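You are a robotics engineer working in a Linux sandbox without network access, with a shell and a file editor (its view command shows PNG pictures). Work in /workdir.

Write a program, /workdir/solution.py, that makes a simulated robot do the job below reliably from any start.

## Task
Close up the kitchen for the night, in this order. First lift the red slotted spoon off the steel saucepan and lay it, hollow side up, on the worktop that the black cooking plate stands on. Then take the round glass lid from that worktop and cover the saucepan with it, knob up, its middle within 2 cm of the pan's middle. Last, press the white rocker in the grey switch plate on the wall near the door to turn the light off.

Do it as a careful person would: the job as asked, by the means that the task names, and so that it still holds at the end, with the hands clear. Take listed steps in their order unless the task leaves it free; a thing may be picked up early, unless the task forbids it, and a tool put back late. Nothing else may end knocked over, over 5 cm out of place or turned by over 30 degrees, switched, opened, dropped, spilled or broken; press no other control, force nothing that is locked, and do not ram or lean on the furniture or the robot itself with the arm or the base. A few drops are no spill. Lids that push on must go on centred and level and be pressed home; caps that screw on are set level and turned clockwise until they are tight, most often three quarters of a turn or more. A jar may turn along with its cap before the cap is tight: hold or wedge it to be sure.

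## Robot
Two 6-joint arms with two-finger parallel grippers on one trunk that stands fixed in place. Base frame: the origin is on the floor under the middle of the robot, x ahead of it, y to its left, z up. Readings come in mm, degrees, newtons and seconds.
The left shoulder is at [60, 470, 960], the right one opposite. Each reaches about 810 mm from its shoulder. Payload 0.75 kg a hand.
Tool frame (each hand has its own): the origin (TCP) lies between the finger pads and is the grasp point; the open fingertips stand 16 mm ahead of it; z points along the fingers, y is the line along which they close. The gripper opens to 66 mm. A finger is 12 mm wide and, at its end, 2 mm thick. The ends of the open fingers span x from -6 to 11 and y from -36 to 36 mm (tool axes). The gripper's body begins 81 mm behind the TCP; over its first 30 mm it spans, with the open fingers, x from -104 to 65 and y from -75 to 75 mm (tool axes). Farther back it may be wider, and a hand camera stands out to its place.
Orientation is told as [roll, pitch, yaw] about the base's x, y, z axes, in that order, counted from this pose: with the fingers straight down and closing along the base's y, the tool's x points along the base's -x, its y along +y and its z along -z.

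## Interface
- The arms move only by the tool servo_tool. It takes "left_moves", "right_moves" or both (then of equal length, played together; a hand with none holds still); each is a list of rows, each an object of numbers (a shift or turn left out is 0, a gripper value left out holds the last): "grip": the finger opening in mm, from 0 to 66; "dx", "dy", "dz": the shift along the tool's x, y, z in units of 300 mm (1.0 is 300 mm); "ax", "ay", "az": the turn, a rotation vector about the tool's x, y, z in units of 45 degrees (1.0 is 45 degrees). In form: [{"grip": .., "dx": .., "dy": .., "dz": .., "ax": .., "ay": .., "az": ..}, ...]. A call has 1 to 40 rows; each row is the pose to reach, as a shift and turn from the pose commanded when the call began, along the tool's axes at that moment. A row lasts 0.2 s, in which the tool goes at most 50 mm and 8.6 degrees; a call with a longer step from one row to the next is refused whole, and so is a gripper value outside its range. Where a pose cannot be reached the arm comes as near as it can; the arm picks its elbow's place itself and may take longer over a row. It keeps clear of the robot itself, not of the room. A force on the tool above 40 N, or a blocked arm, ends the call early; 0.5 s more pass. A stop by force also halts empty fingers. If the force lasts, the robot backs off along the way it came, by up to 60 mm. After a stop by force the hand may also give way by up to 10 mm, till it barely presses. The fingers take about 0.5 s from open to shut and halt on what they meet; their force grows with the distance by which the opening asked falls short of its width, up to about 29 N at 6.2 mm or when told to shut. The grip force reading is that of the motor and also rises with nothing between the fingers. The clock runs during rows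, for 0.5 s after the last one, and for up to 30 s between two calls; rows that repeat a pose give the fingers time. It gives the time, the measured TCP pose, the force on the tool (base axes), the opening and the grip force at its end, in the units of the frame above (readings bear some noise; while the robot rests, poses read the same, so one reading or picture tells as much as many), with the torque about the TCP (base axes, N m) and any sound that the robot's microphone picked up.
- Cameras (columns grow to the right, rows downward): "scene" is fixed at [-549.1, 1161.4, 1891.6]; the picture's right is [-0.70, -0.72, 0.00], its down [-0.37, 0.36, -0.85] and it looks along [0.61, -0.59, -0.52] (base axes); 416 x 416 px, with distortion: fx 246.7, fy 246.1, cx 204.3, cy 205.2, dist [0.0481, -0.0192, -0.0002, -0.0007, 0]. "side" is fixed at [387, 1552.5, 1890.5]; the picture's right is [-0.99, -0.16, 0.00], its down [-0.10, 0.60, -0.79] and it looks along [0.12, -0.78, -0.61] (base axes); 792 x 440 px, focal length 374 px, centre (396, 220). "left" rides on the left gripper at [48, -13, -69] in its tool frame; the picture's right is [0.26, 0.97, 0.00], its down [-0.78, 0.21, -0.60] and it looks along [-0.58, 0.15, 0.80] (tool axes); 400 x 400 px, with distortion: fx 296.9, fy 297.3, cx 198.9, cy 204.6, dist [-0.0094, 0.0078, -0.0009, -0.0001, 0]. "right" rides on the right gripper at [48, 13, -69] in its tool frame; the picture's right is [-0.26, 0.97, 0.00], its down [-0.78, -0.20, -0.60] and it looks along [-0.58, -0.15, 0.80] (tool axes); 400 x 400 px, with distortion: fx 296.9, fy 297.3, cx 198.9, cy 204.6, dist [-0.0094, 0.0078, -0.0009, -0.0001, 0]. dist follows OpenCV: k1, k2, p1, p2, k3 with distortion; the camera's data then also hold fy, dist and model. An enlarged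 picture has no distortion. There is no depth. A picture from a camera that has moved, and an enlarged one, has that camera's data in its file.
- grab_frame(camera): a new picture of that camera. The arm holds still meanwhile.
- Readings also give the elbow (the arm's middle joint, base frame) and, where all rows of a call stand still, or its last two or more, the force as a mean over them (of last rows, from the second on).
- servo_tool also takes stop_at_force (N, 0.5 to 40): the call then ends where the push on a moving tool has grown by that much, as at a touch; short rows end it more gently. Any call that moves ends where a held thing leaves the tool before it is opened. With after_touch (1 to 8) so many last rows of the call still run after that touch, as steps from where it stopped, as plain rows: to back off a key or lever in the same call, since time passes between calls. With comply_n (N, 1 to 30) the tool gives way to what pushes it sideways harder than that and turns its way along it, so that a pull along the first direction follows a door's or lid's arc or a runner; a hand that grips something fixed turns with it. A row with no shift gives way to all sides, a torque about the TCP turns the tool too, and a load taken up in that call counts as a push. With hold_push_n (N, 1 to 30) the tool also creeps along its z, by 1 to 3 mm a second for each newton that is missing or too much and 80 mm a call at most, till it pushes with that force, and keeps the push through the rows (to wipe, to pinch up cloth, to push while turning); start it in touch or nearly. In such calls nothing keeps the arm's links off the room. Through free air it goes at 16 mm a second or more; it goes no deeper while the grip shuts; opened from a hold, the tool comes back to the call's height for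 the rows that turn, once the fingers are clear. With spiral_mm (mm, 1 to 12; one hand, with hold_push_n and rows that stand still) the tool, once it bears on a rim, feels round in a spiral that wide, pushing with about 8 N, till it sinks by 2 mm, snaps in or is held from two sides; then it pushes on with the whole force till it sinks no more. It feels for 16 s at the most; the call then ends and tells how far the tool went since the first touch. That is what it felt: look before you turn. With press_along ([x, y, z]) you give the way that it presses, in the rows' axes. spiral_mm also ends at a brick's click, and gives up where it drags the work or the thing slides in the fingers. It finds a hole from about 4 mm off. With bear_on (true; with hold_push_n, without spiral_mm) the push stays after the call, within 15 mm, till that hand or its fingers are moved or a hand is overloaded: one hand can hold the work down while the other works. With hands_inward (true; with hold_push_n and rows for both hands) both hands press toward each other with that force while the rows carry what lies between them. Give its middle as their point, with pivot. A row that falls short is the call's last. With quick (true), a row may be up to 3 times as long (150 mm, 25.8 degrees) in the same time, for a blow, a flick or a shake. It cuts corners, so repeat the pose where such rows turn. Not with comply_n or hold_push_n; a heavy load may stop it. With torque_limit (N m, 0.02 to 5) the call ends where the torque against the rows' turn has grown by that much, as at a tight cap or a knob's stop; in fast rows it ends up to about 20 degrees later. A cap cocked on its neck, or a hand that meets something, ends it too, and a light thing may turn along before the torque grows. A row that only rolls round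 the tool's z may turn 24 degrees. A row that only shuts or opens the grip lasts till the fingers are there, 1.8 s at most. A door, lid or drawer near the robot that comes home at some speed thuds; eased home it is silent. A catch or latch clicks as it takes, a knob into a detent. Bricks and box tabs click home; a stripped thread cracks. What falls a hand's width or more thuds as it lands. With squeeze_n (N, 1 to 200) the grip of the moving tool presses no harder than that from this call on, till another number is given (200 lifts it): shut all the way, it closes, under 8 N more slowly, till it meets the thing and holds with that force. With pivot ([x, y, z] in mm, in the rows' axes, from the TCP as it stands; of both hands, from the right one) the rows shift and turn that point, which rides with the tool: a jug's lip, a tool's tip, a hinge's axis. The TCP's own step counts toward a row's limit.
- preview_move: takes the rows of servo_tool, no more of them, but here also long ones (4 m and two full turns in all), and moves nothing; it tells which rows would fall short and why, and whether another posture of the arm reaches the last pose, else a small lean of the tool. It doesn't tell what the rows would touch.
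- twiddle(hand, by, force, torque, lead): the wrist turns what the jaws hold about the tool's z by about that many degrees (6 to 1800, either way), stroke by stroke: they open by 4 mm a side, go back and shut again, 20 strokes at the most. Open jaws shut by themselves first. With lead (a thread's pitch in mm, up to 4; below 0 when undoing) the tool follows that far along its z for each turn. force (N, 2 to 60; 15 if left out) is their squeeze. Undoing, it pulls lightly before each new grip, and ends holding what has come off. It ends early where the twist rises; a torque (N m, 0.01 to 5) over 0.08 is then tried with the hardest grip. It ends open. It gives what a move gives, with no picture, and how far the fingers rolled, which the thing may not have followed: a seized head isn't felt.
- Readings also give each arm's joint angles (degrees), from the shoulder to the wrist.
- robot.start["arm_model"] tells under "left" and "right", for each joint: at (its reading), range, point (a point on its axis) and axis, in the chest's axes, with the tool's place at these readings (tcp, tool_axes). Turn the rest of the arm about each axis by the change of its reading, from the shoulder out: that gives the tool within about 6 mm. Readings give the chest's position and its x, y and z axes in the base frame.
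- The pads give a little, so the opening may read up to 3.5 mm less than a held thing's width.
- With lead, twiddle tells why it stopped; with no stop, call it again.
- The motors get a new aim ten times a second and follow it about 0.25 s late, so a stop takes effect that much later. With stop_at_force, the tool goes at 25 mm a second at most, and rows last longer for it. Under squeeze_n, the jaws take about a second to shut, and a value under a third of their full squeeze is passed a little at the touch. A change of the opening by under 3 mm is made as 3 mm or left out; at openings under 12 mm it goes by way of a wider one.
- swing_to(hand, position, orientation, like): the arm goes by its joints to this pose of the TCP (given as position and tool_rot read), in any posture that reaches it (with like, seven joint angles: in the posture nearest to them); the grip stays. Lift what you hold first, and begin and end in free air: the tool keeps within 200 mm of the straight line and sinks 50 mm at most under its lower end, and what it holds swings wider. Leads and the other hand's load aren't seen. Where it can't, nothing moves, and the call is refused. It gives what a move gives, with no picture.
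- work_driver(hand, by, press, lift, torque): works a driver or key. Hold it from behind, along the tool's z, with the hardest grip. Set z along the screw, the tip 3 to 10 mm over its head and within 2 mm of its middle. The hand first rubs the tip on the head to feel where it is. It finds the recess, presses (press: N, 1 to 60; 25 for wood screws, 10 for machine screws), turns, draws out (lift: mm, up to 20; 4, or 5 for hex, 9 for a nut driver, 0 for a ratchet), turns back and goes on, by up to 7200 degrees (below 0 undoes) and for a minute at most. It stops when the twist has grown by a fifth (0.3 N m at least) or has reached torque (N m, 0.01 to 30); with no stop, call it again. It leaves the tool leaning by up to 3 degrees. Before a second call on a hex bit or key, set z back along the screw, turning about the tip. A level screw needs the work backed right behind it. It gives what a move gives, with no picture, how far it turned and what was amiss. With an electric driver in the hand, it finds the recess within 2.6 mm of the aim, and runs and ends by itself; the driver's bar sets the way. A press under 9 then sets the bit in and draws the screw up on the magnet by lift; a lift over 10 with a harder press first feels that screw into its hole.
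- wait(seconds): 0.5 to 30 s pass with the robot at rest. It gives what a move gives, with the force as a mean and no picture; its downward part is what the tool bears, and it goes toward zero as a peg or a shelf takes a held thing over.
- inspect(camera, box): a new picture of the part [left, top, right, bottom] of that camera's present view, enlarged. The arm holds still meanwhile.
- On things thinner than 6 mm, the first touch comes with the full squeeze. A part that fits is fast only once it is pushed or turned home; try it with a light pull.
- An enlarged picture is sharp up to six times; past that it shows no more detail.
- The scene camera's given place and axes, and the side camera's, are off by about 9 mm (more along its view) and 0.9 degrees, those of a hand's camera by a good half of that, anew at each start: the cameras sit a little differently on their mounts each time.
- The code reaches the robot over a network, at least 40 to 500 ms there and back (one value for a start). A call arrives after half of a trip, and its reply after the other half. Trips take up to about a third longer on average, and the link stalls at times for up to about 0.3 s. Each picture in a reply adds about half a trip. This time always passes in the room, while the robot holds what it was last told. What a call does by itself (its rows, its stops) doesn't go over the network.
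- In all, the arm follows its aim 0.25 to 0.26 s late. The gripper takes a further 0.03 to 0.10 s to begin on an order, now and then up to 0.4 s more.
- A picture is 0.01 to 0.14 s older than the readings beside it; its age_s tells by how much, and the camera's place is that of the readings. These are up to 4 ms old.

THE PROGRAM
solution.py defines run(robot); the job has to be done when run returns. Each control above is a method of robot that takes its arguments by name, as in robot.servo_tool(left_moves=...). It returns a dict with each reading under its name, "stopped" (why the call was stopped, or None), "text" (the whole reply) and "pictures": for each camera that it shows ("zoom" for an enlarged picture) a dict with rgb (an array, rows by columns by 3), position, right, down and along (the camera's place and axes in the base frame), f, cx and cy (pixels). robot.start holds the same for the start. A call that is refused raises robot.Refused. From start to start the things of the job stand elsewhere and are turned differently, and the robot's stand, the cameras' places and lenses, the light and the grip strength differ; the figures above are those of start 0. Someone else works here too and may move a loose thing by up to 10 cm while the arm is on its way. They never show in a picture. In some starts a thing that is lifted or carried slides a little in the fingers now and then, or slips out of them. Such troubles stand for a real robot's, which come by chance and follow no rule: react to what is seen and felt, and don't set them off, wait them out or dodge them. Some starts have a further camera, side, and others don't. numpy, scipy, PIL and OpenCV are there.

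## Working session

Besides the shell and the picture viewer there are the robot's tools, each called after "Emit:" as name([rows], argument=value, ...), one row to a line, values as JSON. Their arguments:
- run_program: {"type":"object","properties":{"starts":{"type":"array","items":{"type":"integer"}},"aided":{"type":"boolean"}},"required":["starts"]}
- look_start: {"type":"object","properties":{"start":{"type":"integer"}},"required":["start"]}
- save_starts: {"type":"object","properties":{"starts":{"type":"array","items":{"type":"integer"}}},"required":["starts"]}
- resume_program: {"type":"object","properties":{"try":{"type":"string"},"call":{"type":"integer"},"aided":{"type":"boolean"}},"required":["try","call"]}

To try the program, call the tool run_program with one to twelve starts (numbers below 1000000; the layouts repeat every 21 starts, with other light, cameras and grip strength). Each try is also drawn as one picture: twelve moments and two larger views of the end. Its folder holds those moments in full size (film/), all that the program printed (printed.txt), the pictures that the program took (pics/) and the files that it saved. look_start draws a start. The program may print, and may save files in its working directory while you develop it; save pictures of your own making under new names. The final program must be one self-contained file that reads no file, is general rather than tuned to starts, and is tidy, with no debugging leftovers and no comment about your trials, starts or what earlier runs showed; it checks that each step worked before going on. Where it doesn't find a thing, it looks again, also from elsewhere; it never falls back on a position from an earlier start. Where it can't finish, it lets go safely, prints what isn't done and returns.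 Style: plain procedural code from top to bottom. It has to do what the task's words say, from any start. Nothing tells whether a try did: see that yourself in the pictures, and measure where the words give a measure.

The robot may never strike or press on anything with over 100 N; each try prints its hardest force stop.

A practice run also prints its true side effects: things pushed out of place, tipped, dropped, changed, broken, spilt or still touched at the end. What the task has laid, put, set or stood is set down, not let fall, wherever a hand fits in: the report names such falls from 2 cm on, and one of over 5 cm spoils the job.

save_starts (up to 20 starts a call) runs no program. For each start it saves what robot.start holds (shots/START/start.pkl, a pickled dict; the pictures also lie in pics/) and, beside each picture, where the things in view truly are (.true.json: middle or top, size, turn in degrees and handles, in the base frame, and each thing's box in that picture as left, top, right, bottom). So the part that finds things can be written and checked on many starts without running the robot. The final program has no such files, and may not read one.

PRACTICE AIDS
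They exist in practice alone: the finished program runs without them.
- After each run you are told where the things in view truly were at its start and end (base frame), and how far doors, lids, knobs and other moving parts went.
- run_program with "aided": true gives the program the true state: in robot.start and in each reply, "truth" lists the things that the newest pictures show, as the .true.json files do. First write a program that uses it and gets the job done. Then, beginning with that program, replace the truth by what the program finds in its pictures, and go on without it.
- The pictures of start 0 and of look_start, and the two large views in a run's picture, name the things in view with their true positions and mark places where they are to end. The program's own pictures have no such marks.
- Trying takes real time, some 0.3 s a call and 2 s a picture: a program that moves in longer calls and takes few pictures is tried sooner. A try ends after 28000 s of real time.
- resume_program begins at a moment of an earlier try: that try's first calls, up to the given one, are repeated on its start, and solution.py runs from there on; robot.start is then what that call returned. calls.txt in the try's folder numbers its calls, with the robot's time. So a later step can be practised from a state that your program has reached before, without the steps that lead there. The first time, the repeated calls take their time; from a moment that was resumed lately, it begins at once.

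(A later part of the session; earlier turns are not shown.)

View /workdir/runs/035_start406/film.png

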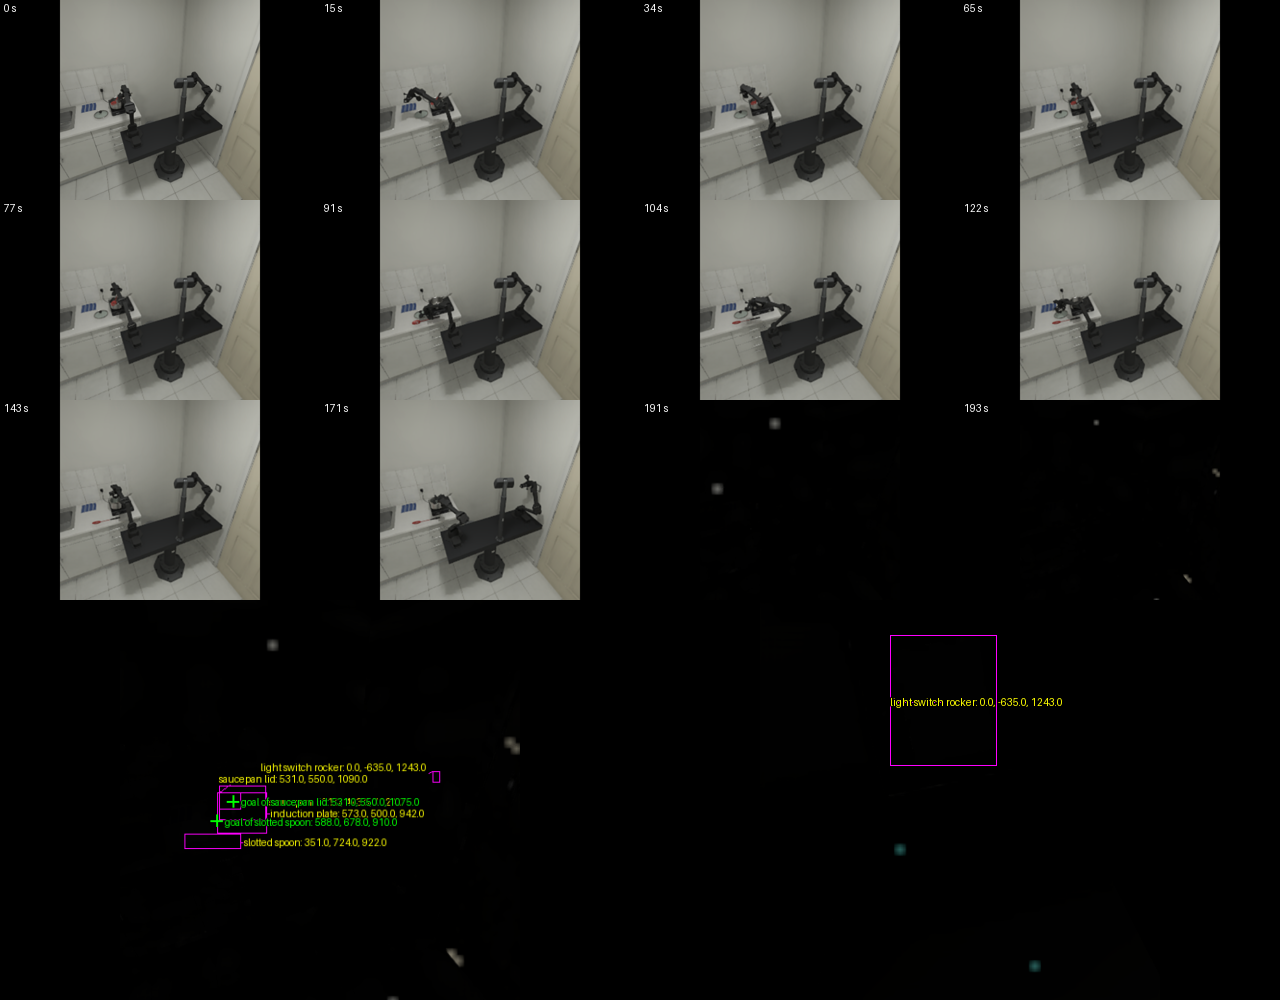

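Emit:
run_program(starts=[411,412,413,414,415,416,417,418,419,420])

```text
start 411: the program ran to its end; ended at 240 s after 96 calls; force stops 0; side effects: none; picture: runs/036_start411/film.png
truly, at the start (base frame, mm): slotted spoon middle [616.0, 378.0, 1078.0], turned 68.0 degrees; right sink unit worktop top [588.0, 578.0, 910.0], turned -90.0 degrees; saucepan lid middle [528.0, 798.0, 939.0], turned -159.0 degrees; saucepan middle [551.0, 361.0, 1024.0], turned -152.0 degrees; light switch rocker middle [0.0, -735.0, 1243.0], turned to 7.0 degrees (shut -7.0, open 7.0); induction plate heat dial middle [397.0, 320.0, 947.0], turned to 210.0 degrees (shut 210.0, open 0.0); induction plate middle [573.0, 400.0, 942.0], turned -90.0 degrees; top sink unit drawer middle [525.0, 521.0, 787.0], slid to 0.0 (shut 0.0, open 475.0)
truly, at the end (base frame, mm): slotted spoon middle [569.0, 636.0, 922.0], turned 3.0 degrees; right sink unit worktop top [588.0, 578.0, 910.0], turned -90.0 degrees; saucepan lid middle [625.0, 400.0, 1090.0], turned 159.0 degrees; saucepan middle [551.0, 361.0, 1024.0], turned -152.0 degrees; light switch rocker middle [0.0, -735.0, 1243.0], turned to -7.0 degrees (shut -7.0, open 7.0); induction plate middle [573.0, 400.0, 942.0], turned -90.0 degrees; induction plate heat dial middle [397.0, 320.0, 947.0], turned to 210.0 degrees (shut 210.0, open 0.0); induction plate plug middle [879.0, 600.0, 1080.0], turned -90.0 degrees
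truly, parts that move: light switch rocker turns from -7 (shut) to 7 (open) degrees: 7 at the start, -7 to 7 on the way, -7 at the end; induction plate heat dial turns from 210 (shut) to 0 (open) degrees: 210 at the start, 210 to 210 on the way, 210 at the end; top sink unit drawer slides from 0 (shut) to 475 (open) mm: 0 at the start, 0 to 0 on the way, 0 at the end; second sink unit drawer slides from 0 (shut) to 475 (open) mm: 0 at the start, 0 to 0 on the way, 0 at the end
Done: the spoon lies on the worktop, the lid is on the pan and the light is off.

start 412: the program ran to its end; ended at 189 s after 91 calls; force stops 0; side effects: none; picture: runs/036_start412/film.png
truly, at the start (base frame, mm): slotted spoon middle [602.0, 438.0, 1078.0], turned 55.0 degrees; right sink unit worktop top [588.0, 678.0, 910.0], turned -90.0 degrees; saucepan lid middle [481.0, 874.0, 939.0], turned -71.0 degrees; saucepan middle [535.0, 435.0, 1024.0], turned -165.0 degrees; light switch rocker middle [0.0, -635.0, 1243.0], turned to 7.0 degrees (shut -7.0, open 7.0); induction plate heat dial middle [397.0, 420.0, 947.0], turned to 210.0 degrees (shut 210.0, open 0.0); induction plate middle [573.0, 500.0, 942.0], turned -90.0 degrees
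truly, at the end (base frame, mm): slotted spoon middle [577.0, 732.0, 922.0], turned 10.0 degrees; right sink unit worktop top [588.0, 678.0, 910.0], turned -90.0 degrees; saucepan lid middle [614.0, 457.0, 1090.0], turned -113.0 degrees; saucepan middle [535.0, 435.0, 1024.0], turned -165.0 degrees; light switch rocker middle [0.0, -635.0, 1243.0], turned to -6.9 degrees (shut -7.0, open 7.0); induction plate heat dial middle [397.0, 420.0, 947.0], turned to 210.0 degrees (shut 210.0, open 0.0); induction plate middle [573.0, 500.0, 942.0], turned -90.0 degrees
truly, parts that move: light switch rocker turns from -7 (shut) to 7 (open) degrees: 7 at the start, -6.9 to 7 on the way, -6.9 at the end; induction plate heat dial turns from 210 (shut) to 0 (open) degrees: 210 at the start, 210 to 210 on the way, 210 at the end; top sink unit drawer slides from 0 (shut) to 475 (open) mm: 0 at the start, 0 to 0 on the way, 0 at the end; second sink unit drawer slides from 0 (shut) to 475 (open) mm: 0 at the start, 0 to 0 on the way, 0 at the end
Done: the spoon lies on the worktop, the lid is on the pan and the light is off.

start 413: the program ran to its end; ended at 190 s after 92 calls; force stops 0; side effects: none; picture: runs/036_start413/film.png
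truly, at the start (base frame, mm): slotted spoon middle [603.0, 422.0, 1078.0], turned 75.0 degrees; right sink unit worktop top [588.0, 578.0, 910.0], turned -90.0 degrees; saucepan lid middle [531.0, 857.0, 939.0], turned -13.0 degrees; saucepan middle [541.0, 397.0, 1024.0], turned -145.0 degrees; light switch rocker middle [0.0, -735.0, 1243.0], turned to 7.0 degrees (shut -7.0, open 7.0); induction plate heat dial middle [397.0, 320.0, 947.0], turned to 210.0 degrees (shut 210.0, open 0.0); induction plate middle [573.0, 400.0, 942.0], turned -90.0 degrees; top sink unit drawer middle [525.0, 521.0, 787.0], slid to 0.0 (shut 0.0, open 475.0)
truly, at the end (base frame, mm): slotted spoon middle [486.0, 652.0, 922.0], turned 0.0 degrees; right sink unit worktop top [588.0, 578.0, 910.0], turned -90.0 degrees; saucepan lid middle [609.0, 446.0, 1090.0], turned -53.0 degrees; saucepan middle [541.0, 397.0, 1024.0], turned -145.0 degrees; light switch rocker middle [0.0, -735.0, 1243.0], turned to -7.0 degrees (shut -7.0, open 7.0); induction plate middle [573.0, 400.0, 942.0], turned -90.0 degrees; induction plate heat dial middle [397.0, 320.0, 947.0], turned to 210.0 degrees (shut 210.0, open 0.0); induction plate plug middle [879.0, 600.0, 1080.0], turned -90.0 degrees
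truly, parts that move: light switch rocker turns from -7 (shut) to 7 (open) degrees: 7 at the start, -7 to 7 on the way, -7 at the end; induction plate heat dial turns from 210 (shut) to 0 (open) degrees: 210 at the start, 210 to 210 on the way, 210 at the end; top sink unit drawer slides from 0 (shut) to 475 (open) mm: 0 at the start, 0 to 0 on the way, 0 at the end; second sink unit drawer slides from 0 (shut) to 475 (open) mm: 0 at the start, 0 to 0 on the way, 0 at the end; tap lever turns from 0 (shut) to 40 (open) degrees: 0 at the start, 0 to 0 on the way, 0 at the end
Done: the spoon lies on the worktop, the lid is on the pan and the light is off.

start 414: the program ran to its end; ended at 199 s after 87 calls; force stops 0; side effects: none; picture: runs/036_start414/film.png
truly, at the start (base frame, mm): slotted spoon middle [603.0, 489.0, 1078.0], turned 69.0 degrees; right sink unit worktop top [588.0, 678.0, 910.0], turned -90.0 degrees; saucepan lid middle [394.0, 937.0, 939.0], turned 163.0 degrees; saucepan middle [538.0, 471.0, 1024.0], turned -151.0 degrees; light switch rocker middle [0.0, -635.0, 1243.0], turned to 7.0 degrees (shut -7.0, open 7.0); induction plate heat dial middle [397.0, 420.0, 947.0], turned to 210.0 degrees (shut 210.0, open 0.0); induction plate middle [573.0, 500.0, 942.0], turned -90.0 degrees
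truly, at the end (base frame, mm): slotted spoon middle [491.0, 751.0, 922.0], turned 1.0 degrees; right sink unit worktop top [588.0, 678.0, 910.0], turned -90.0 degrees; saucepan lid middle [611.0, 511.0, 1090.0], turned 112.0 degrees; saucepan middle [538.0, 471.0, 1024.0], turned -151.0 degrees; light switch rocker middle [0.0, -635.0, 1243.0], turned to -6.9 degrees (shut -7.0, open 7.0); induction plate middle [573.0, 500.0, 942.0], turned -90.0 degrees; induction plate heat dial middle [397.0, 420.0, 947.0], turned to 210.0 degrees (shut 210.0, open 0.0); induction plate plug middle [879.0, 700.0, 1080.0], turned -90.0 degrees
truly, parts that move: light switch rocker turns from -7 (shut) to 7 (open) degrees: 7 at the start, -6.9 to 7 on the way, -6.9 at the end; induction plate heat dial turns from 210 (shut) to 0 (open) degrees: 210 at the start, 210 to 210 on the way, 210 at the end; top sink unit drawer slides from 0 (shut) to 475 (open) mm: 0 at the start, 0 to 0 on the way, 0 at the end; second sink unit drawer slides from 0 (shut) to 475 (open) mm: 0 at the start, 0 to 0 on the way, 0 at the end
Done: the spoon lies on the worktop, the lid is on the pan and the light is off.

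start 415: the program ran to its end; ended at 190 s after 87 calls; force stops 0; side effects: none; picture: runs/036_start415/film.png
truly, at the start (base frame, mm): slotted spoon middle [644.0, 401.0, 1078.0], turned 10.0 degrees; right sink unit worktop top [638.0, 628.0, 910.0], turned -90.0 degrees; saucepan lid middle [494.0, 841.0, 939.0], turned 14.0 degrees; saucepan middle [595.0, 446.0, 1024.0], turned 150.0 degrees; light switch rocker middle [50.0, -685.0, 1243.0], turned to 7.0 degrees (shut -7.0, open 7.0); induction plate heat dial middle [447.0, 370.0, 947.0], turned to 210.0 degrees (shut 210.0, open 0.0); induction plate middle [623.0, 450.0, 942.0], turned -90.0 degrees
truly, at the end (base frame, mm): slotted spoon middle [542.0, 680.0, 922.0], turned 9.0 degrees; right sink unit worktop top [638.0, 628.0, 910.0], turned -90.0 degrees; saucepan lid middle [669.0, 406.0, 1090.0], turned -33.0 degrees; saucepan middle [596.0, 446.0, 1024.0], turned 150.0 degrees; light switch rocker middle [50.0, -685.0, 1243.0], turned to -6.9 degrees (shut -7.0, open 7.0); induction plate heat dial middle [447.0, 370.0, 947.0], turned to 210.0 degrees (shut 210.0, open 0.0); induction plate middle [623.0, 450.0, 942.0], turned -90.0 degrees; top sink unit drawer middle [575.0, 571.0, 787.0], slid to 0.0 (shut 0.0, open 475.0)
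truly, parts that move: light switch rocker turns from -7 (shut) to 7 (open) degrees: 7 at the start, -6.9 to 7 on the way, -6.9 at the end; induction plate heat dial turns from 210 (shut) to 0 (open) degrees: 210 at the start, 210 to 210 on the way, 210 at the end; top sink unit drawer slides from 0 (shut) to 475 (open) mm: 0 at the start, 0 to 0 on the way, 0 at the end; second sink unit drawer slides from 0 (shut) to 475 (open) mm: 0 at the start, 0 to 0 on the way, 0 at the end
Done: the spoon lies on the worktop, the lid is on the pan and the light is off.

start 416: the program ran to its end; ended at 218 s after 105 calls; force stops 2, the hardest at 40 N; side effects: none; picture: runs/036_start416/film.png
truly, at the start (base frame, mm): slotted spoon middle [688.0, 358.0, 1078.0], turned 42.0 degrees; right sink unit worktop top [688.0, 578.0, 910.0], turned -90.0 degrees; saucepan lid middle [508.0, 883.0, 939.0], turned 27.0 degrees; saucepan middle [623.0, 371.0, 1024.0], turned -178.0 degrees; light switch rocker middle [100.0, -735.0, 1243.0], turned to 7.0 degrees (shut -7.0, open 7.0); induction plate middle [673.0, 400.0, 942.0], turned -90.0 degrees
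truly, at the end (base frame, mm): slotted spoon middle [571.0, 689.0, 922.0], turned 42.0 degrees; right sink unit worktop top [688.0, 578.0, 910.0], turned -90.0 degrees; saucepan lid middle [706.0, 373.0, 1090.0], turned -24.0 degrees; saucepan middle [623.0, 370.0, 1024.0], turned -178.0 degrees; light switch rocker middle [100.0, -735.0, 1243.0], turned to -7.0 degrees (shut -7.0, open 7.0); induction plate middle [673.0, 400.0, 942.0], turned -90.0 degrees; induction plate heat dial middle [497.0, 320.0, 947.0], turned to 210.0 degrees (shut 210.0, open 0.0)
truly, parts that move: light switch rocker turns from -7 (shut) to 7 (open) degrees: 7 at the start, -7 to 7 on the way, -7 at the end; induction plate heat dial turns from 210 (shut) to 0 (open) degrees: 210 at the start, 210 to 210 on the way, 210 at the end; top sink unit drawer slides from 0 (shut) to 475 (open) mm: 0 at the start, 0 to 0 on the way, 0 at the end; second sink unit drawer slides from 0 (shut) to 475 (open) mm: 0 at the start, 0 to 0 on the way, 0 at the end
Done: the spoon lies on the worktop, the lid is on the pan and the light is off.

start 417: the program ran to its end; ended at 253 s after 113 calls; force stops 0; side effects: none; picture: runs/036_start417/film.png
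truly, at the start (base frame, mm): slotted spoon middle [511.0, 453.0, 1078.0], turned -68.0 degrees; right sink unit worktop top [588.0, 678.0, 910.0], turned -90.0 degrees; saucepan lid middle [474.0, 806.0, 939.0], turned 83.0 degrees; saucepan middle [546.0, 510.0, 1024.0], turned 72.0 degrees; light switch rocker middle [0.0, -635.0, 1243.0], turned to 7.0 degrees (shut -7.0, open 7.0); induction plate heat dial middle [397.0, 420.0, 947.0], turned to 210.0 degrees (shut 210.0, open 0.0); induction plate middle [573.0, 500.0, 942.0], turned -90.0 degrees
truly, at the end (base frame, mm): slotted spoon middle [344.0, 578.0, 922.0], turned -87.0 degrees; right sink unit worktop top [588.0, 678.0, 910.0], turned -90.0 degrees; saucepan lid middle [521.0, 431.0, 1090.0], turned 38.0 degrees; saucepan middle [546.0, 510.0, 1024.0], turned 72.0 degrees; light switch rocker middle [0.0, -635.0, 1243.0], turned to -6.9 degrees (shut -7.0, open 7.0); induction plate heat dial middle [397.0, 420.0, 947.0], turned to 210.0 degrees (shut 210.0, open 0.0); induction plate middle [573.0, 500.0, 942.0], turned -90.0 degrees
truly, parts that move: light switch rocker turns from -7 (shut) to 7 (open) degrees: 7 at the start, -6.9 to 7 on the way, -6.9 at the end; induction plate heat dial turns from 210 (shut) to 0 (open) degrees: 210 at the start, 210 to 210 on the way, 210 at the end; top sink unit drawer slides from 0 (shut) to 475 (open) mm: 0 at the start, 0 to 0 on the way, 0 at the end; second sink unit drawer slides from 0 (shut) to 475 (open) mm: 0 at the start, 0 to 0 on the way, 0 at the end
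Done: the spoon lies on the worktop, the lid is on the pan and the light is off.

start 418: the program ran to its end; ended at 187 s after 93 calls; force stops 0; side effects: none; picture: runs/036_start418/film.png
truly, at the start (base frame, mm): slotted spoon middle [612.0, 516.0, 1078.0], turned 93.0 degrees; right sink unit worktop top [588.0, 678.0, 910.0], turned -90.0 degrees; saucepan lid middle [466.0, 843.0, 939.0], turned 149.0 degrees; saucepan middle [560.0, 473.0, 1024.0], turned -128.0 degrees; light switch rocker middle [0.0, -635.0, 1243.0], turned to 7.0 degrees (shut -7.0, open 7.0); induction plate heat dial middle [397.0, 420.0, 947.0], turned to 210.0 degrees (shut 210.0, open 0.0); induction plate middle [573.0, 500.0, 942.0], turned -90.0 degrees
truly, at the end (base frame, mm): slotted spoon middle [506.0, 706.0, 922.0], turned 9.0 degrees; right sink unit worktop top [588.0, 678.0, 910.0], turned -90.0 degrees; saucepan lid middle [610.0, 539.0, 1090.0], turned 113.0 degrees; saucepan middle [560.0, 473.0, 1024.0], turned -128.0 degrees; light switch rocker middle [0.0, -635.0, 1243.0], turned to -6.9 degrees (shut -7.0, open 7.0); induction plate middle [573.0, 500.0, 942.0], turned -90.0 degrees; induction plate heat dial middle [397.0, 420.0, 947.0], turned to 210.0 degrees (shut 210.0, open 0.0); induction plate plug middle [879.0, 700.0, 1080.0], turned -90.0 degrees
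truly, parts that move: light switch rocker turns from -7 (shut) to 7 (open) degrees: 7 at the start, -6.9 to 7 on the way, -6.9 at the end; induction plate heat dial turns from 210 (shut) to 0 (open) degrees: 210 at the start, 210 to 210 on the way, 210 at the end; top sink unit drawer slides from 0 (shut) to 475 (open) mm: 0 at the start, 0 to 0 on the way, 0 at the end; second sink unit drawer slides from 0 (shut) to 475 (open) mm: 0 at the start, 0 to 0 on the way, 0 at the end
Done: the spoon lies on the worktop, the lid is on the pan and the light is off.

start 419: the program ran to its end; ended at 189 s after 88 calls; force stops 0; side effects: none; picture: runs/036_start419/film.png
truly, at the start (base frame, mm): slotted spoon middle [550.0, 532.0, 1078.0], turned 134.0 degrees; right sink unit worktop top [588.0, 678.0, 910.0], turned -90.0 degrees; saucepan lid middle [431.0, 863.0, 939.0], turned -162.0 degrees; saucepan middle [540.0, 466.0, 1024.0], turned -86.0 degrees; light switch rocker middle [0.0, -635.0, 1243.0], turned to 7.0 degrees (shut -7.0, open 7.0); induction plate heat dial middle [397.0, 420.0, 947.0], turned to 210.0 degrees (shut 210.0, open 0.0); induction plate middle [573.0, 500.0, 942.0], turned -90.0 degrees
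truly, at the end (base frame, mm): slotted spoon middle [477.0, 729.0, 922.0], turned 16.0 degrees; right sink unit worktop top [588.0, 678.0, 910.0], turned -90.0 degrees; saucepan lid middle [533.0, 549.0, 1090.0], turned 161.0 degrees; saucepan middle [540.0, 466.0, 1024.0], turned -86.0 degrees; light switch rocker middle [0.0, -635.0, 1243.0], turned to -6.9 degrees (shut -7.0, open 7.0); induction plate middle [573.0, 500.0, 942.0], turned -90.0 degrees; induction plate heat dial middle [397.0, 420.0, 947.0], turned to 210.0 degrees (shut 210.0, open 0.0)
truly, parts that move: light switch rocker turns from -7 (shut) to 7 (open) degrees: 7 at the start, -6.9 to 7 on the way, -6.9 at the end; induction plate heat dial turns from 210 (shut) to 0 (open) degrees: 210 at the start, 210 to 210 on the way, 210 at the end; top sink unit drawer slides from 0 (shut) to 475 (open) mm: 0 at the start, 0 to 0 on the way, 0 at the end; second sink unit drawer slides from 0 (shut) to 475 (open) mm: 0 at the start, 0 to 0 on the way, 0 at the end
Done: the spoon lies on the worktop, the lid is on the pan and the light is off.

start 420: the program ran to its end; ended at 200 s after 90 calls; force stops 0; side effects: none; picture: runs/036_start420/film.png
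truly, at the start (base frame, mm): slotted spoon middle [642.0, 442.0, 1078.0], turned 40.0 degrees; right sink unit worktop top [638.0, 678.0, 910.0], turned -90.0 degrees; saucepan lid middle [544.0, 987.0, 939.0], turned 55.0 degrees; saucepan middle [577.0, 456.0, 1024.0], turned -180.0 degrees; light switch rocker middle [50.0, -635.0, 1243.0], turned to 7.0 degrees (shut -7.0, open 7.0); induction plate heat dial middle [447.0, 420.0, 947.0], turned to 210.0 degrees (shut 210.0, open 0.0); induction plate middle [623.0, 500.0, 942.0], turned -90.0 degrees
truly, at the end (base frame, mm): slotted spoon middle [531.0, 809.0, 922.0], turned -23.0 degrees; right sink unit worktop top [638.0, 678.0, 910.0], turned -90.0 degrees; saucepan lid middle [661.0, 457.0, 1090.0], turned 8.0 degrees; saucepan middle [577.0, 456.0, 1024.0], turned -180.0 degrees; light switch rocker middle [50.0, -635.0, 1243.0], turned to -7.0 degrees (shut -7.0, open 7.0); induction plate heat dial middle [447.0, 420.0, 947.0], turned to 210.0 degrees (shut 210.0, open 0.0); induction plate middle [623.0, 500.0, 942.0], turned -90.0 degrees; top sink unit drawer middle [575.0, 621.0, 787.0], slid to 0.0 (shut 0.0, open 475.0)
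truly, parts that move: light switch rocker turns from -7 (shut) to 7 (open) degrees: 7 at the start, -7 to 7 on the way, -7 at the end; induction plate heat dial turns from 210 (shut) to 0 (open) degrees: 210 at the start, 210 to 210 on the way, 210 at the end; top sink unit drawer slides from 0 (shut) to 475 (open) mm: 0 at the start, 0 to 0 on the way, 0 at the end; second sink unit drawer slides from 0 (shut) to 475 (open) mm: 0 at the start, 0 to 0 on the way, 0 at the end
Done: the spoon lies on the worktop, the lid is on the pan and the light is off.
```

```bash
cd /workdir; python3 - <<'E'
import math
D={411:(625,400,551,361,-152),412:(614,457,535,435,-165),413:(609,446,541,397,-145),414:(611,511,538,471,-151),415:(669,406,596,446,150),416:(706,373,623,370,-178),417:(521,431,546,510,72),418:(610,539,560,473,-128),419:(533,549,540,466,-86),420:(661,457,577,456,-180)}
for k,(a,b,c,d,y) in D.items():
    print(k, round(math.hypot(a-(c-83*math.cos(math.radians(y))),b-(d-83*math.sin(math.radians(y)))),1))
E
cut -c1-200 runs/036_start416/calls.txt | sed -n 1,110p; ls runs/036_start417/pics | grep png | tr '\n' ' '; ls runs/036_start417/film
```

```text
411 0.7
412 1.3
413 1.4
414 0.5
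415 1.9
416 0.1
417 0.7
418 1.3
419 1.2
420 1.4
1 0.8 s servo_tool
2 9.1 s servo_tool
3 9.3 s grab_frame
4 11.1 s servo_tool
5 11.3 s grab_frame
6 13.1 s servo_tool
7 13.3 s grab_frame
8 15.1 s servo_tool
9 15.3 s grab_frame
10 23.2 s servo_tool
11 23.4 s grab_frame
12 25.9 s servo_tool
13 26.0 s grab_frame
14 29.6 s servo_tool
15 29.8 s grab_frame
16 34.6 s servo_tool
17 34.8 s grab_frame
18 43.6 s servo_tool
19 50.2 s servo_tool
20 50.4 s grab_frame
21 65.1 s servo_tool
22 66.0 s servo_tool
23 66.2 s grab_frame
24 68.3 s servo_tool
25 70.8 s servo_tool
26 71.7 s servo_tool
27 72.6 s servo_tool
28 74.2 s servo_tool
29 76.2 s servo_tool
30 76.3 s grab_frame
31 85.4 s servo_tool
32 86.3 s servo_tool
33 86.5 s grab_frame
34 88.2 s servo_tool
35 89.1 s servo_tool
36 90.5 s servo_tool
37 92.4 s servo_tool
38 94.7 s servo_tool
39 97.2 s servo_tool
40 106.0 s servo_tool
41 107.8 s servo_tool
42 108.1 s grab_frame
43 118.7 s servo_tool
44 120.6 s servo_tool
45 120.8 s grab_frame
46 122.5 s servo_tool
47 125.0 s servo_tool
48 125.8 s servo_tool
49 127.5 s servo_tool
50 129.4 s servo_tool
51 129.6 s grab_frame
52 141.1 s servo_tool
53 143.6 s servo_tool
54 144.8 s servo_tool
55 146.2 s servo_tool
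56 147.4 s servo_tool
57 148.3 s servo_tool
58 148.5 s grab_frame
59 153.8 s servo_tool
60 154.9 s servo_tool
61 156.0 s servo_tool
62 156.2 s grab_frame
63 160.3 s servo_tool
64 161.3 s servo_tool
65 162.2 s servo_tool
66 163.5 s servo_tool
67 165.2 s servo_tool
68 167.5 s servo_tool
69 169.0 s servo_tool
70 174.3 s servo_tool
71 174.5 s grab_frame
72 175.2 s grab_frame
73 176.9 s swing_to
74 178.3 s swing_to
75 179.4 s swing_to
76 182.1 s swing_to
77 183.0 s servo_tool
78 183.2 s grab_frame
79 187.2 s swing_to
80 188.7 s swing_to
81 190.9 s swing_to
82 192.5 s swing_to
83 194.2 s swing_to
84 195.4 s servo_tool
85 196.3 s servo_tool
86 196.5 s grab_frame
87 198.8 s servo_tool
88 201.8 s servo_tool
89 202.9 s servo_tool
90 203.8 s servo_tool
91 205.5 s servo_tool
92 206.4 s servo_tool
93 207.3 s servo_tool
94 208.2 s servo_tool
95 209.1 s servo_tool
96 210.0 s servo_tool
97 210.9 s servo_tool
98 211.8 s servo_tool
99 212.7 s servo_tool
100 213.6 s servo_tool
101 215.4 s servo_tool
102 217.3 s servo_tool
103 217.5 s grab_frame
000_left.png 000_right.png 000_scene.png 000_side.png 004_left.png 006_left.png 008_left.png 011_left.png 014_left.png 016_left.png 019_left.png 021_left.png 027_left.png 032_left.png 040_left.png 044_left.png 057_left.png 061_left.png 069_left.png 073_left.png 085_left.png 089_left.png 096_left.png 098_left.png 110_left.png 111_scene.png 118_right.png 124_right.png 139_scene.png 00_0s.png
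01_23s.png
02_34s.png
03_68s.png
04_91s.png
05_101s.png
06_127s.png
07_147s.png
08_181s.png
09_216s.png
10_231s.png
11_253s.png
```

```bash
cd /workdir; python3 - <<'E'
from PIL import Image, ImageDraw
import glob,os
fs=sorted(glob.glob('runs/036_start417/pics/*_left.png'))[9:]
W=6;S=260
im=Image.new('RGB',(W*S,((len(fs)+W-1)//W)*S))
for i,f in enumerate(fs):
    t=Image.open(f).convert('RGB').resize((S,S)); ImageDraw.Draw(t).text((3,3),os.path.basename(f),fill=(255,255,0)); im.paste(t,((i%W)*S,(i//W)*S))
im.save('/tmp/m417.png')
E
```

```text
(no output)
```

View /tmp/m417.png

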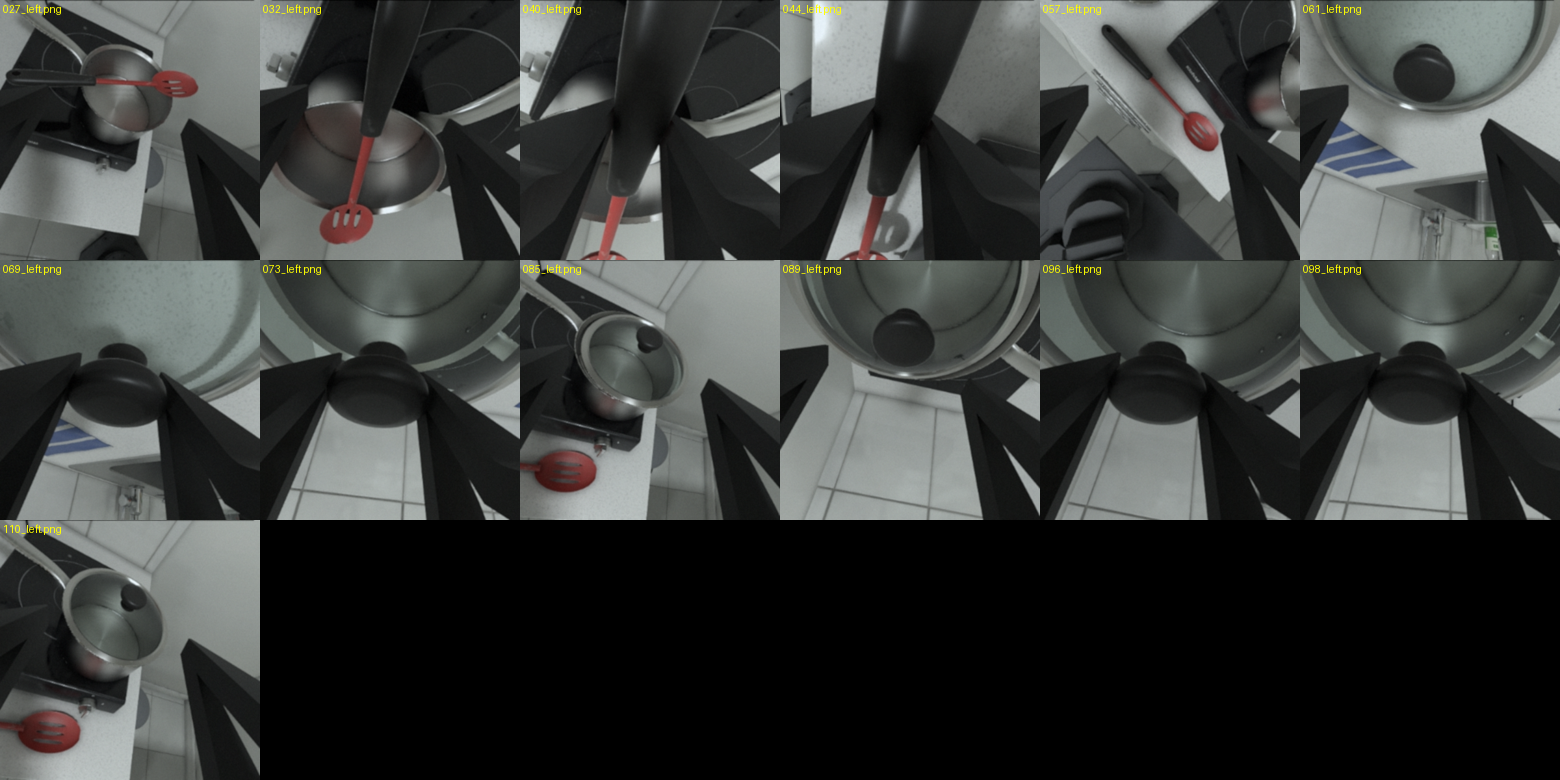

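```bash
cd /workdir; sed -n 560,960p solution.py
```

```text
            for view, rows in thing['sightings']:
                p, R = within(camera_of(view), thing['pose'])
                out.append(rows @ np.c_[R, p].ravel())
        return np.array(out)

    x, weights = np.zeros(len(spread)), 1.0
    for lenience in (300, 100, 30, 15, 15):
        x = least_squares(lambda x: np.r_[x, (misses(x) * weights).ravel()], x, method='lm', ftol=1e-5).x
        weights = 1 / np.sqrt(1 + norm(misses(x))[:, None] ** 2 / lenience)


# ---------------------------------------------------------------- finding the things

def plain_view(view, name):
    """The view without the fingers, a held lid's dark and steel parts, or a spoon in the way."""
    view = without_fingers(view)
    arm = view['arm']
    if name != 'spoon':
        view['hidden'] |= cv2.dilate(view['red'], np.ones((5, 5))) > 0.4
    if name == 'pan' and arm['load'] and arm['load'][0] == 'lid':
        camera = within(arm['load'][1], eye_of(arm))
        view['hidden'] |= cover(view, camera, np.r_[ring(12, 18), ring(21, 40), ring(19, 48)], 3)
        view['hidden'] |= (cover(view, camera, np.r_[ring(91, 1), ring(91, -3), ring(81, -9)], 3)
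                           & ~(cover(view, camera, ring(76, 2)) & cover(view, camera, ring(76, -9))))
    return view


def trusted(fit, score=0.4, count=30):
    return fit is not None and fit['score'] > score and fit['count'] >= count


def find_anywhere(view, name, heights, tilts=()):
    """Searches a whole picture for a thing at any of these heights; a lid may also lean by any of these tilts."""
    view, camera = plain_view(view, name), camera_of(view)
    if name == 'lid':
        about, seeds = KNOB, ~view['hidden'] & (view['grey'] < np.median(view['grey']))
        turns, spread = [np.eye(3)], [30, 30, 20, 5, 5, 0.01]
    else:
        about, seeds = BOWL[:32].mean(0), cv2.GaussianBlur(view['red'], (0, 0), 5) > 0.35
        turns, spread = [turn('z', yaw) for yaw in range(0, 360, 4)], [30, 30, 20, 10, 5, 10]
    places = under_pixels(view, camera, seeds, UP, np.array(heights) + about[2])
    fit = best_fit(view, camera, SHAPES[name], places, turns, spread, about)
    if fit and name == 'lid':
        # Without its knob, a lid looks just like the open pan.
        if fit['shares'][0] < 0.25:
            return None
        if tilts and fit['score'] < 0.8:
            turns = [spin(tilt * unit(axis)) for tilt in tilts for axis in range(0, 360, 30)]
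            places = places[norm(places - fit['pose'][0] - KNOB) < 45]
            leaning = best_fit(view, camera, SHAPES[name], places, turns, spread, about)
            fit = leaning if trusted(leaning, fit['score'] + 0.06) else fit
    return fit if trusted(fit, 0.47, 45) and fit['score'] * fit['count'] > 32 else None


def grounded(view, name, pose):
    """Slides a level thing along the line of sight to the height of what it rests on."""
    (p, R), eye = pose, camera_of(view)[0]
    z = min(LEVELS[name], key=lambda z: abs(z - p[2]))
    if abs(z - p[2]) > 15 or abs(R[2, 0]) > 0.09 or name == 'lid' and slant(R) > 5:
        return pose
    return eye + (p - eye) * (z - eye[2]) / (p[2] - eye[2]), R


def find_near(view, name, pose, span, spread=(8, 8, 3, 1, 1), beside=()):
    """Searches a picture for a thing within `span` of a pose, along with any parts that lie beside it."""
    view, camera = plain_view(view, name), camera_of(view)
    step = max(1.5, span / 14, norm(pose[0] - camera[0]) / 150)
    across = np.arange(-(span // step), span // step + 1) * step
    places = pose[0] + block(across, across, across[abs(across) < 2 * spread[2]])
    turns, spread = [pose[1]], np.r_[spread, 0.01]
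    if name == 'spoon':
        turns, spread[3:] = [turn('z', yaw) @ pose[1] for yaw in range(-6, 7, 2)], (8, spread[4] + 1, 5)
    return best_fit(view, camera, SHAPES[name] + list(beside), places, turns, spread)


def find_in_place(view, world, name):
    """The pose of a thing seen from close by, or None if it is not where it was.

    For a spoon on the pan, the pan's rim tells the distance better than the spoon itself.
    """
    fit = find_near(view, name, world[name], 12)
    if not trusted(fit):
        return None
    p, R = within(world[name], world['pan'])
    if name == 'spoon' and norm(p) < 70:
        rim = [(p + cloud @ R.T, channel, sign) for cloud, channel, sign in SHAPES['pan']]
        both = find_near(view, name, world[name], 12, beside=rim)
        if both['score'] > fit['score'] - 0.15:
            return both['pose']
    elif name == 'spoon':
        over = find_near(view, name, (world[name][0], world[name][1] @ turn('x', 180)), 12)
        if trusted(over, fit['score'] + 0.1) and over['shares'][1] > 0.3:
            raise RuntimeError('the spoon has fallen hollow side down')
    return fit['pose']


def find_held(view, name, held):
    """The pose of a held thing in the tool frame, or None where the picture doesn't tell.

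    A wide swing about the pinch is believed only where it fits clearly better than a small one.
    """
    across = np.arange(-9, 9.1, 1.5)
    if name == 'lid':
        pinch, rolls, spread = KNOB, np.arange(-21, 21.1, 3), [4, 4, 4, 4, 4, 0.01]
    else:
        pinch, rolls, spread = -held[0] @ held[1] * [1, 0, 0] - 3 * UP, [0], [4, 2, 4, 15, 5, 3]
    places = (held[0] + held[1] @ pinch) * [1, 0, 1] + block(across, [-1, 1], across)
    view, camera = without_fingers(view), eye_of(view['arm'])
    level, fits = np.cross([0, 1, 0], held[1][:, 2]), []
    for swings in (range(-6, 7, 2), range(-30, 31, 2)):
        turns = [turn('y', swing) @ spin(roll * level) @ held[1] for swing in swings for roll in rolls]
        fits.append(best_fit(view, camera, HELD_SHAPES[name], places, turns, spread, pinch))
    fit = fits[1] if fits[1]['score'] > fits[0]['score'] + 0.08 else fits[0]
    return fit['pose'] if trusted(fit, 0.36) else None


def with_handle(views, world):
    """The pan's pose, turned so that its x runs along its handle."""
    turns, scores = [turn('z', yaw) for yaw in np.arange(0, 360, 1.5)], 0
    for view in views:
        view, camera = without_fingers(view), camera_of(view)
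        for cloud, _, _ in SHAPES['spoon']:
            view['hidden'] |= cover(view, within(world['spoon'], camera), cloud, 4)
        places = world['pan'][0] + block([-1, 1], [-1, 1], [0])
        scores = scores + np.array([max(rate(view, camera, SHAPES['handle'], places, R).max(), 0) for R in turns])
    return world['pan'][0], turns[np.argmax(scores)]


# ---------------------------------------------------------------- mapping the worktop

CELL = 4.0
CELLS = block(np.arange(150, 1000, CELL), np.arange(100, 1300, CELL), [WORKTOP]).reshape(213, 300, 3)


def depth_in(mask):
    return CELL * cv2.distanceTransform(mask.astype(np.uint8), cv2.DIST_L2, 5)


def map_worktop(views, world):
    """Maps, for each cell of the worktop, the distance to the cooking plate and to anything but bare top."""
    votes = np.zeros((4,) + CELLS.shape[:2])
    for view in views:
        view, camera = without_fingers(view, 12), camera_of(view)
        view['hidden'] |= cover(view, within(world['pan'], camera), np.r_[ring(90, 0), ring(86, -89)], 6)
        for name, frame in (('spoon', 'spoon'), ('handle', 'pan')):
            for cloud, _, _ in SHAPES[name]:
                view['hidden'] |= cover(view, within(world[frame], camera), cloud, 8)
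        at, seen = pixel(view, project(view, camera, CELLS)[0])
        rgb = cv2.GaussianBlur(view['rgb'], (0, 0), 1.5) + 10
        shade = rgb / np.median(rgb[view['grey'] > np.percentile(view['grey'], 65)], 0)
        dark = shade.mean(2) < 0.42
        tinted = np.ptp(shade, axis=2) > 0.25 * shade.mean(2)
        edged = cv2.dilate(norm(view['grey slope']), np.ones((3, 3))) > 0.62
        votes += np.array([seen, dark[at] & ~tinted[at], (dark | tinted | edged)[at], edged[at]]) * seen
    seen, (dark, taken, edged) = votes[0] > 0, votes[1:] / np.maximum(votes[0], 1)
    from_lid, from_pan = ((CELLS - world[name][0])[..., :2] for name in ('lid', 'pan'))

    plate = ((dark > 0.5) | ~seen) & (norm(from_lid) > 100) & (norm(from_pan) < 330)
    plate = cv2.morphologyEx(plate.astype(np.uint8), cv2.MORPH_OPEN, np.ones((5, 5))) > 0
    under_pan = plate & (norm(from_pan) < 260) & (abs(from_pan[..., 1]) < 50)
    limit = min(world['lid'][0][0] - 80, CELLS[under_pan, 0].min(initial=np.inf) - 25)
    front = front_edge(edged, seen, world['lid'][0][1] - 120, limit)
    world['plate'] = depth_in(~plate | (front < 0))

    patches = cv2.connectedComponents(((taken >= 0.5) | ~seen).astype(np.uint8))[1]
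    specks = np.bincount(patches.ravel())[patches] < 25
    bare = ((patches == 0) | specks) & (front > 0) & (from_pan[..., 1] > -60)
    fields = cv2.connectedComponents((depth_in(bare) > 10).astype(np.uint8))[1]
    by_lid = np.isin(fields, fields[(abs(norm(from_lid) - 115) < 12) & (fields > 0)])
    world['bare'] = depth_in(bare) * by_lid


def front_edge(edged, seen, middle, limit):
    """How far each cell lies behind the worktop's front edge, the last long line before x = limit."""
    x, y = CELLS[..., 0], CELLS[..., 1] - middle
    beside = seen & (abs(y) < 260)
    lines = []
    for skew in np.radians(np.arange(-7, 7.1, 0.5)):
        row = ((x + skew * y)[beside] // CELL).astype(int)
        share = np.bincount(row, edged[beside]) / (np.bincount(row) + 15)
        lines += [(share[k], (k + 0.5) * CELL, skew) for k in range(min(len(share), int(limit // CELL)))]
    best = max(lines)[0]
    last = max(at for share, at, _ in lines if share >= 0.7 * best)
    _, at, skew = max(each for each in lines if last - 20 < each[1] <= last)
    return x + skew * y - at - CELL


def on_map(field, points):
    at = np.clip(np.round((points[..., :2] - CELLS[0, 0, :2]) / CELL).astype(int), 0, np.array(field.shape) - 1)
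    return field[at[..., 0], at[..., 1]]


# ---------------------------------------------------------------- planning

# With the elbow bent less than this, the joints' friction alone reads as nearly the force limit.
STRETCHED = 55
# Things as balls (x, y, z, radius) in their own frames; the hand's include a margin.
BODY = [(35, 0, -100, 42), (48, -13, -75, 28), (-78, 0, -100, 40), (-85, 0, -135, 42), (0, 50, -100, 40),
        (0, -50, -100, 40), (0, 0, -150, 50), (0, 0, -200, 55)]
FINGER = [(2, 11, 6), (4, -5, 11), (9, -25, 18), (14, -52, 27)]
TIPS = np.r_[finger(38, 1, -20), finger(38, -1, -20)]
BALLS = {'spoon': np.array([(x, 0, -3, 13) for x in range(-150, 70, 30)]
                           + [(x, y, 6, 16) for x, y in ((85, 0), (112, 18), (112, -18), (145, 0))], float),
         'lid': np.c_[ring(82, -1, count=20), np.full(20, 8.0)]}


def posts_of(arm, world, target=None):
    """What stands about, as upright prisms.

    Each has the ends of a stroke, a ring radius, half a width, its top, and whether the fingers may come to it.
    """
    prisms = {'pan': [(0, 0, 86, 3, 0), (0, 0, 0, 86, -84), (95, 245, 0, 14, 8)],
              'lid': [(0, 0, 0, 90, 5), (0, 0, 0, 50, 22), (0, 0, 0, 20, 49)],
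              'spoon': [(-150, 70, 0, 13, 8), (95, 128, 0, 33, 19)]}
    posts = []
    for name in prisms:
        p, R = world[name]
        for a, b, around, half, top in [] if arm['load'] and arm['load'][0] == name else prisms[name]:
            top += p[2] + max(a * R[2, 0], b * R[2, 0])
            posts.append([*(p + a * R[:, 0])[:2], *((b - a) * R[:2, 0]), around, half, top, name == target])
    return np.array(posts)


def clearance(arm, world, posts, path, width, load=None):
    """The room that the forearm, the hand and its load have at each posture of a path."""
    tool = np.array(BODY + [(0, side * (width / 2 + y), z, r) for y, z, r in FINGER for side in (1, -1)], float)
    if load:
        name, (p, R) = load
        tool = np.r_[tool, np.c_[p + BALLS[name][:, :3] @ R.T, BALLS[name][:, 3] + 20]]
    balls = []
    for q in path:
        p, R, elbow, wrist = fk(arm, q)
        balls += [np.c_[p + tool[:, :3] @ R.T, tool[:, 3]], np.c_[np.linspace(elbow, wrist, 5), np.full(5, 45)]]
    balls = np.vstack(balls)
    offset = balls[:, None, :2] - posts[:, :2]
    along = np.clip((offset * posts[:, 2:4]).sum(2) / (norm(posts[:, 2:4]) ** 2 + 1e-9), 0, 1)
    aside = abs(norm(offset - along[..., None] * posts[:, 2:4]) - posts[:, 4]) - posts[:, 5]
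    aside = np.c_[aside, on_map(world['plate'], balls)]
    above = balls[:, 2:3] - np.r_[posts[:, 6], PLATE_TOP + 3]
    room = np.hypot(np.maximum(aside, 0), np.maximum(above, 0))
    room = np.where((balls[:, 3:] <= FINGER[-1][2]) & (np.r_[posts[:, 7], 0] > 0), np.inf, room).min(1)
    room = np.where(balls[:, 3] > 20, np.minimum(room, balls[:, 2] - WORKTOP), room) - balls[:, 3]
    return room.reshape(len(path), -1).min(1)


def inward(arm, p):
    return -unit(heading(p - arm['shoulder']))


def way_out(arm, q, direction, length):
    """Postures that leave straight in a direction, then bend toward the shoulder as far as the reach needs."""
    p = fk(arm, q)[0]
    first = line(arm, q, p + 13 * direction, step=5)
    for pull in (0, 0.4, 0.8, 1.5) if first else ():
        rest = line(arm, first[-1], p + length * direction + pull * (length - 13) * inward(arm, p))
        if rest and strain(rest[-1]) < np.inf:
            return first + rest
    return None


def strain(q):
    """How awkward a posture of the left arm is."""
    if abs(q[0]) > 100 or q[3] < 25 or abs(q[4]) > 115 or q[5] < 14:
        return np.inf
    return 0.02 * abs(q[4]) + 0.2 * max(0, abs(q[6]) - 150) + 0.15 * max(0, 30 - q[5]) + 0.25 * max(0, 40 - q[3])


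def choose(arm, world, target, options, width, graze=4):
    """The cheapest of the options (cost, hand pose) that the open hand can reach, lift from and back out of.

    The hand may use up `graze` mm of its margin.
    """
    posts, best, least = posts_of(arm, world, target), None, np.inf
    for cost, (p, R) in sorted(options, key=lambda option: option[0]):
        if cost >= least:
            break
        for q in ik(arm, p, R, 5):
            total = cost + strain(q) + 0.1 * max(0, abs(q[6] - arm['q'][6]) - 250)
            if total >= least or clearance(arm, world, posts, [q], width)[0] < -graze:
                continue
            up, back = way_out(arm, q, UP, 40), way_out(arm, q, -R[:, 2], 55)
            if not up or not back:
                continue
            room = clearance(arm, world, posts, [q] + (up + back)[::-2], width).min()
            total += 0.2 * max(0, 15 - room) + max(0, -room)
            total += (0.2 if target == 'lid' else 0.1) * max(0, STRETCHED - min(each[3] for each in up + back))
            if room >= -graze and total < least:
                best, least = dict(q=q, pose=(p, R), up=up, back=back, cost=total), total
    return best


def raised(arm, q, height):
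    """A posture with the same tool rotation at least this high, drawn in as far as the reach needs."""
    p, R = fk(arm, q)[:2]
    for pull in range(0, 300, 15):
        above = nearest(arm, np.r_[p[:2], max(p[2], height)] + pull * inward(arm, p), R, q, 75)
        if above is not None and above[3] > STRETCHED and above[5] > 10:
            return above
    return q


def route(arm, world, goal, need):
    """The lowest path to a posture that keeps this much room, or as much as its ends allow."""
    start, load = joints(arm), arm['load']
    posts = posts_of(arm, world)
    routes = [[]]
    for height in (1060, 1120, 1180, 1240, 1300):
        first, last = raised(arm, start, height), raised(arm, goal, height)
        routes += [[first], [last], [first, last]]
    best, most = None, -np.inf
    for stops in routes:
        path = [start]
        for stop in stops + [goal]:
            path += blend(arm, path[-1], stop, 20 if load else 30)
        room = clearance(arm, world, posts, path, arm['width'], load)
        places = np.array([fk(arm, q)[0] for q in path])
        ramps = [room[end] - 3 + 0.2 * np.maximum(norm(places - places[end]) - 30, 0) for end in (0, -1)]
        spare = (room - np.minimum(np.minimum(*ramps), need)).min()
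        if spare > most:
            best, most = path, spare
        if spare >= 0:
            break
    return [q for a, b in zip(best, best[1:]) for q in blend(arm, a, b, 8 if load and a[3] < STRETCHED else 31)]


def travel(arm, world, goal, close=np.inf):
    """Moves to a posture by a clear route; after a stop it goes on by a higher one."""
    for need in (25, 45, 65, 85, 85):
        if not go(arm, route(arm, world, goal, need), close):
            return
    raise RuntimeError('the arm was stopped on its way again and again')


def viewpoint(arm, target, distance, roll, tilts, aside=0):
    """A posture from which the camera has the target above the fingers in its picture, or None."""
    ray = arm['axes'] @ [0, -0.22, 1]
    for away, tilt, _ in block(distance + np.arange(0, 181, 45), tilts, [0]):
        R = tool_frame(heading(target - arm['shoulder']) + aside, tilt, roll)
        p = target - R @ (arm['eye'] + away * ray)
        for q in ik(arm, p, R, 4):
            if strain(q) < np.inf and q[3] > 35 and p[2] > REST['pan'] + 110:
                return q
    return None


def spoon_grasps(world):
    """Options (cost, hand pose) for pinching the spoon by its handle; its flat shaft would roll."""
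    p, R = world['spoon']
    level = turn('z', heading(R[:, 0])) @ turn('y', -math.degrees(math.asin(R[2, 0])))
    body, options = np.array(BODY), []
    for tilt, side, flip in block(range(-60, 61, 5), range(-42, 43, 6), [0, 180]):
        T = level @ turn('z', flip) @ turn('x', side) @ turn('y', -tilt) @ DOWN
        low = max(0, (body[:, 3] - body[:, :3] @ T[2]).max() - 8)
        for back, short, _ in block([49, 52, 58, 72, 86, 100, 120], [3, 8], [0]):
            grasp = p + R @ [-back, 0, -2.5]
            short = max(short, (WORKTOP + 1 - grasp[2] - (TIPS @ T[2]).min()) / -T[2, 2])
            cost = max(0.05 * (back - 58), 55 - back) + 0.5 * short
            cost += max(0.03 * (20 - tilt), 0.1 * (tilt - 20)) + 0.15 * abs(side) + flip / 20 + 0.4 * low
            if short < 13 or side == 0:
                options.append((cost, (grasp - short * T[:, 2], T)))
    return options


def lid_grasps(arm, world):
    """Options (cost, hand pose) for taking the lid by its knob, at tilts that also reach the pan."""
    p, R = world['lid']
    lean = R if slant(R) > 5 else np.eye(3)
    seated, options = world['pan'][0] + LID_SEAT * UP + KNOB, []
    for tilt in range(20, 66, 5):
        plan = choose(arm, world, 'lid', knob_grasps(arm, seated, tilt - 4, np.eye(3)), 66)
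        if plan:
            extra = plan['cost'] + 0.15 * tilt + 0.3 * max(0, tilt - 40)
            options += [(cost + extra, hand) for cost, hand in knob_grasps(arm, p + R @ KNOB, tilt, lean)]
    return options


def knob_grasps(arm, knob, tilt, lean):
    frames = {aside: lean @ tool_frame(heading(knob - arm['shoulder']) + aside, tilt) for aside in range(-45, 46, 15)}
    return [(0.05 * abs(aside), (knob - 2 * T[:, 2], T)) for aside, T in frames.items()]


def spoon_places(arm, world):
    """Options (cost, hand pose) for laying the held spoon, hollow side up, on bare worktop.

    The fingertips keep its handle above the top, so its bowl is dipped to touch down.
    """
    held = arm['load'][1]
    spots = CELLS[::3, ::3][world['bare'][::3, ::3] > 20]
    options = []
    for yaw in range(0, 360, 8):
        R = turn('z', yaw)
        balls = spots[:, None] + BALLS['spoon'][:, :3] @ R.T
        room = np.minimum(on_map(world['bare'], balls), norm(balls[..., :2] - world['lid'][0][:2]) - 90)
        room = (room - BALLS['spoon'][:, 3]).min(1)
        swing = abs(wrap(yaw - heading((pose_of(arm)[1] @ held[1])[:, 0])))
        costs = 0.25 * np.maximum(55 - room, 0) + 0.01 * norm(spots - world['pan'][0]) + 0.02 * swing
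        for dip in (7, 16, -5, 27, -20):
            p, T = hand_for((np.zeros(3), R @ turn('y', dip)), held)
            p[2] = max(2 - (TIPS @ T.T)[:, 2].min(), 9 - 3 * T[2, 2])
            reach = norm(spots + p - arm['hand'] * T[:, 2] - arm['shoulder']) < arm['upper'] + arm['fore'] - 5
            options += [(costs[k] + 0.7 * abs(dip - 7), (spots[k] + p, T))
```

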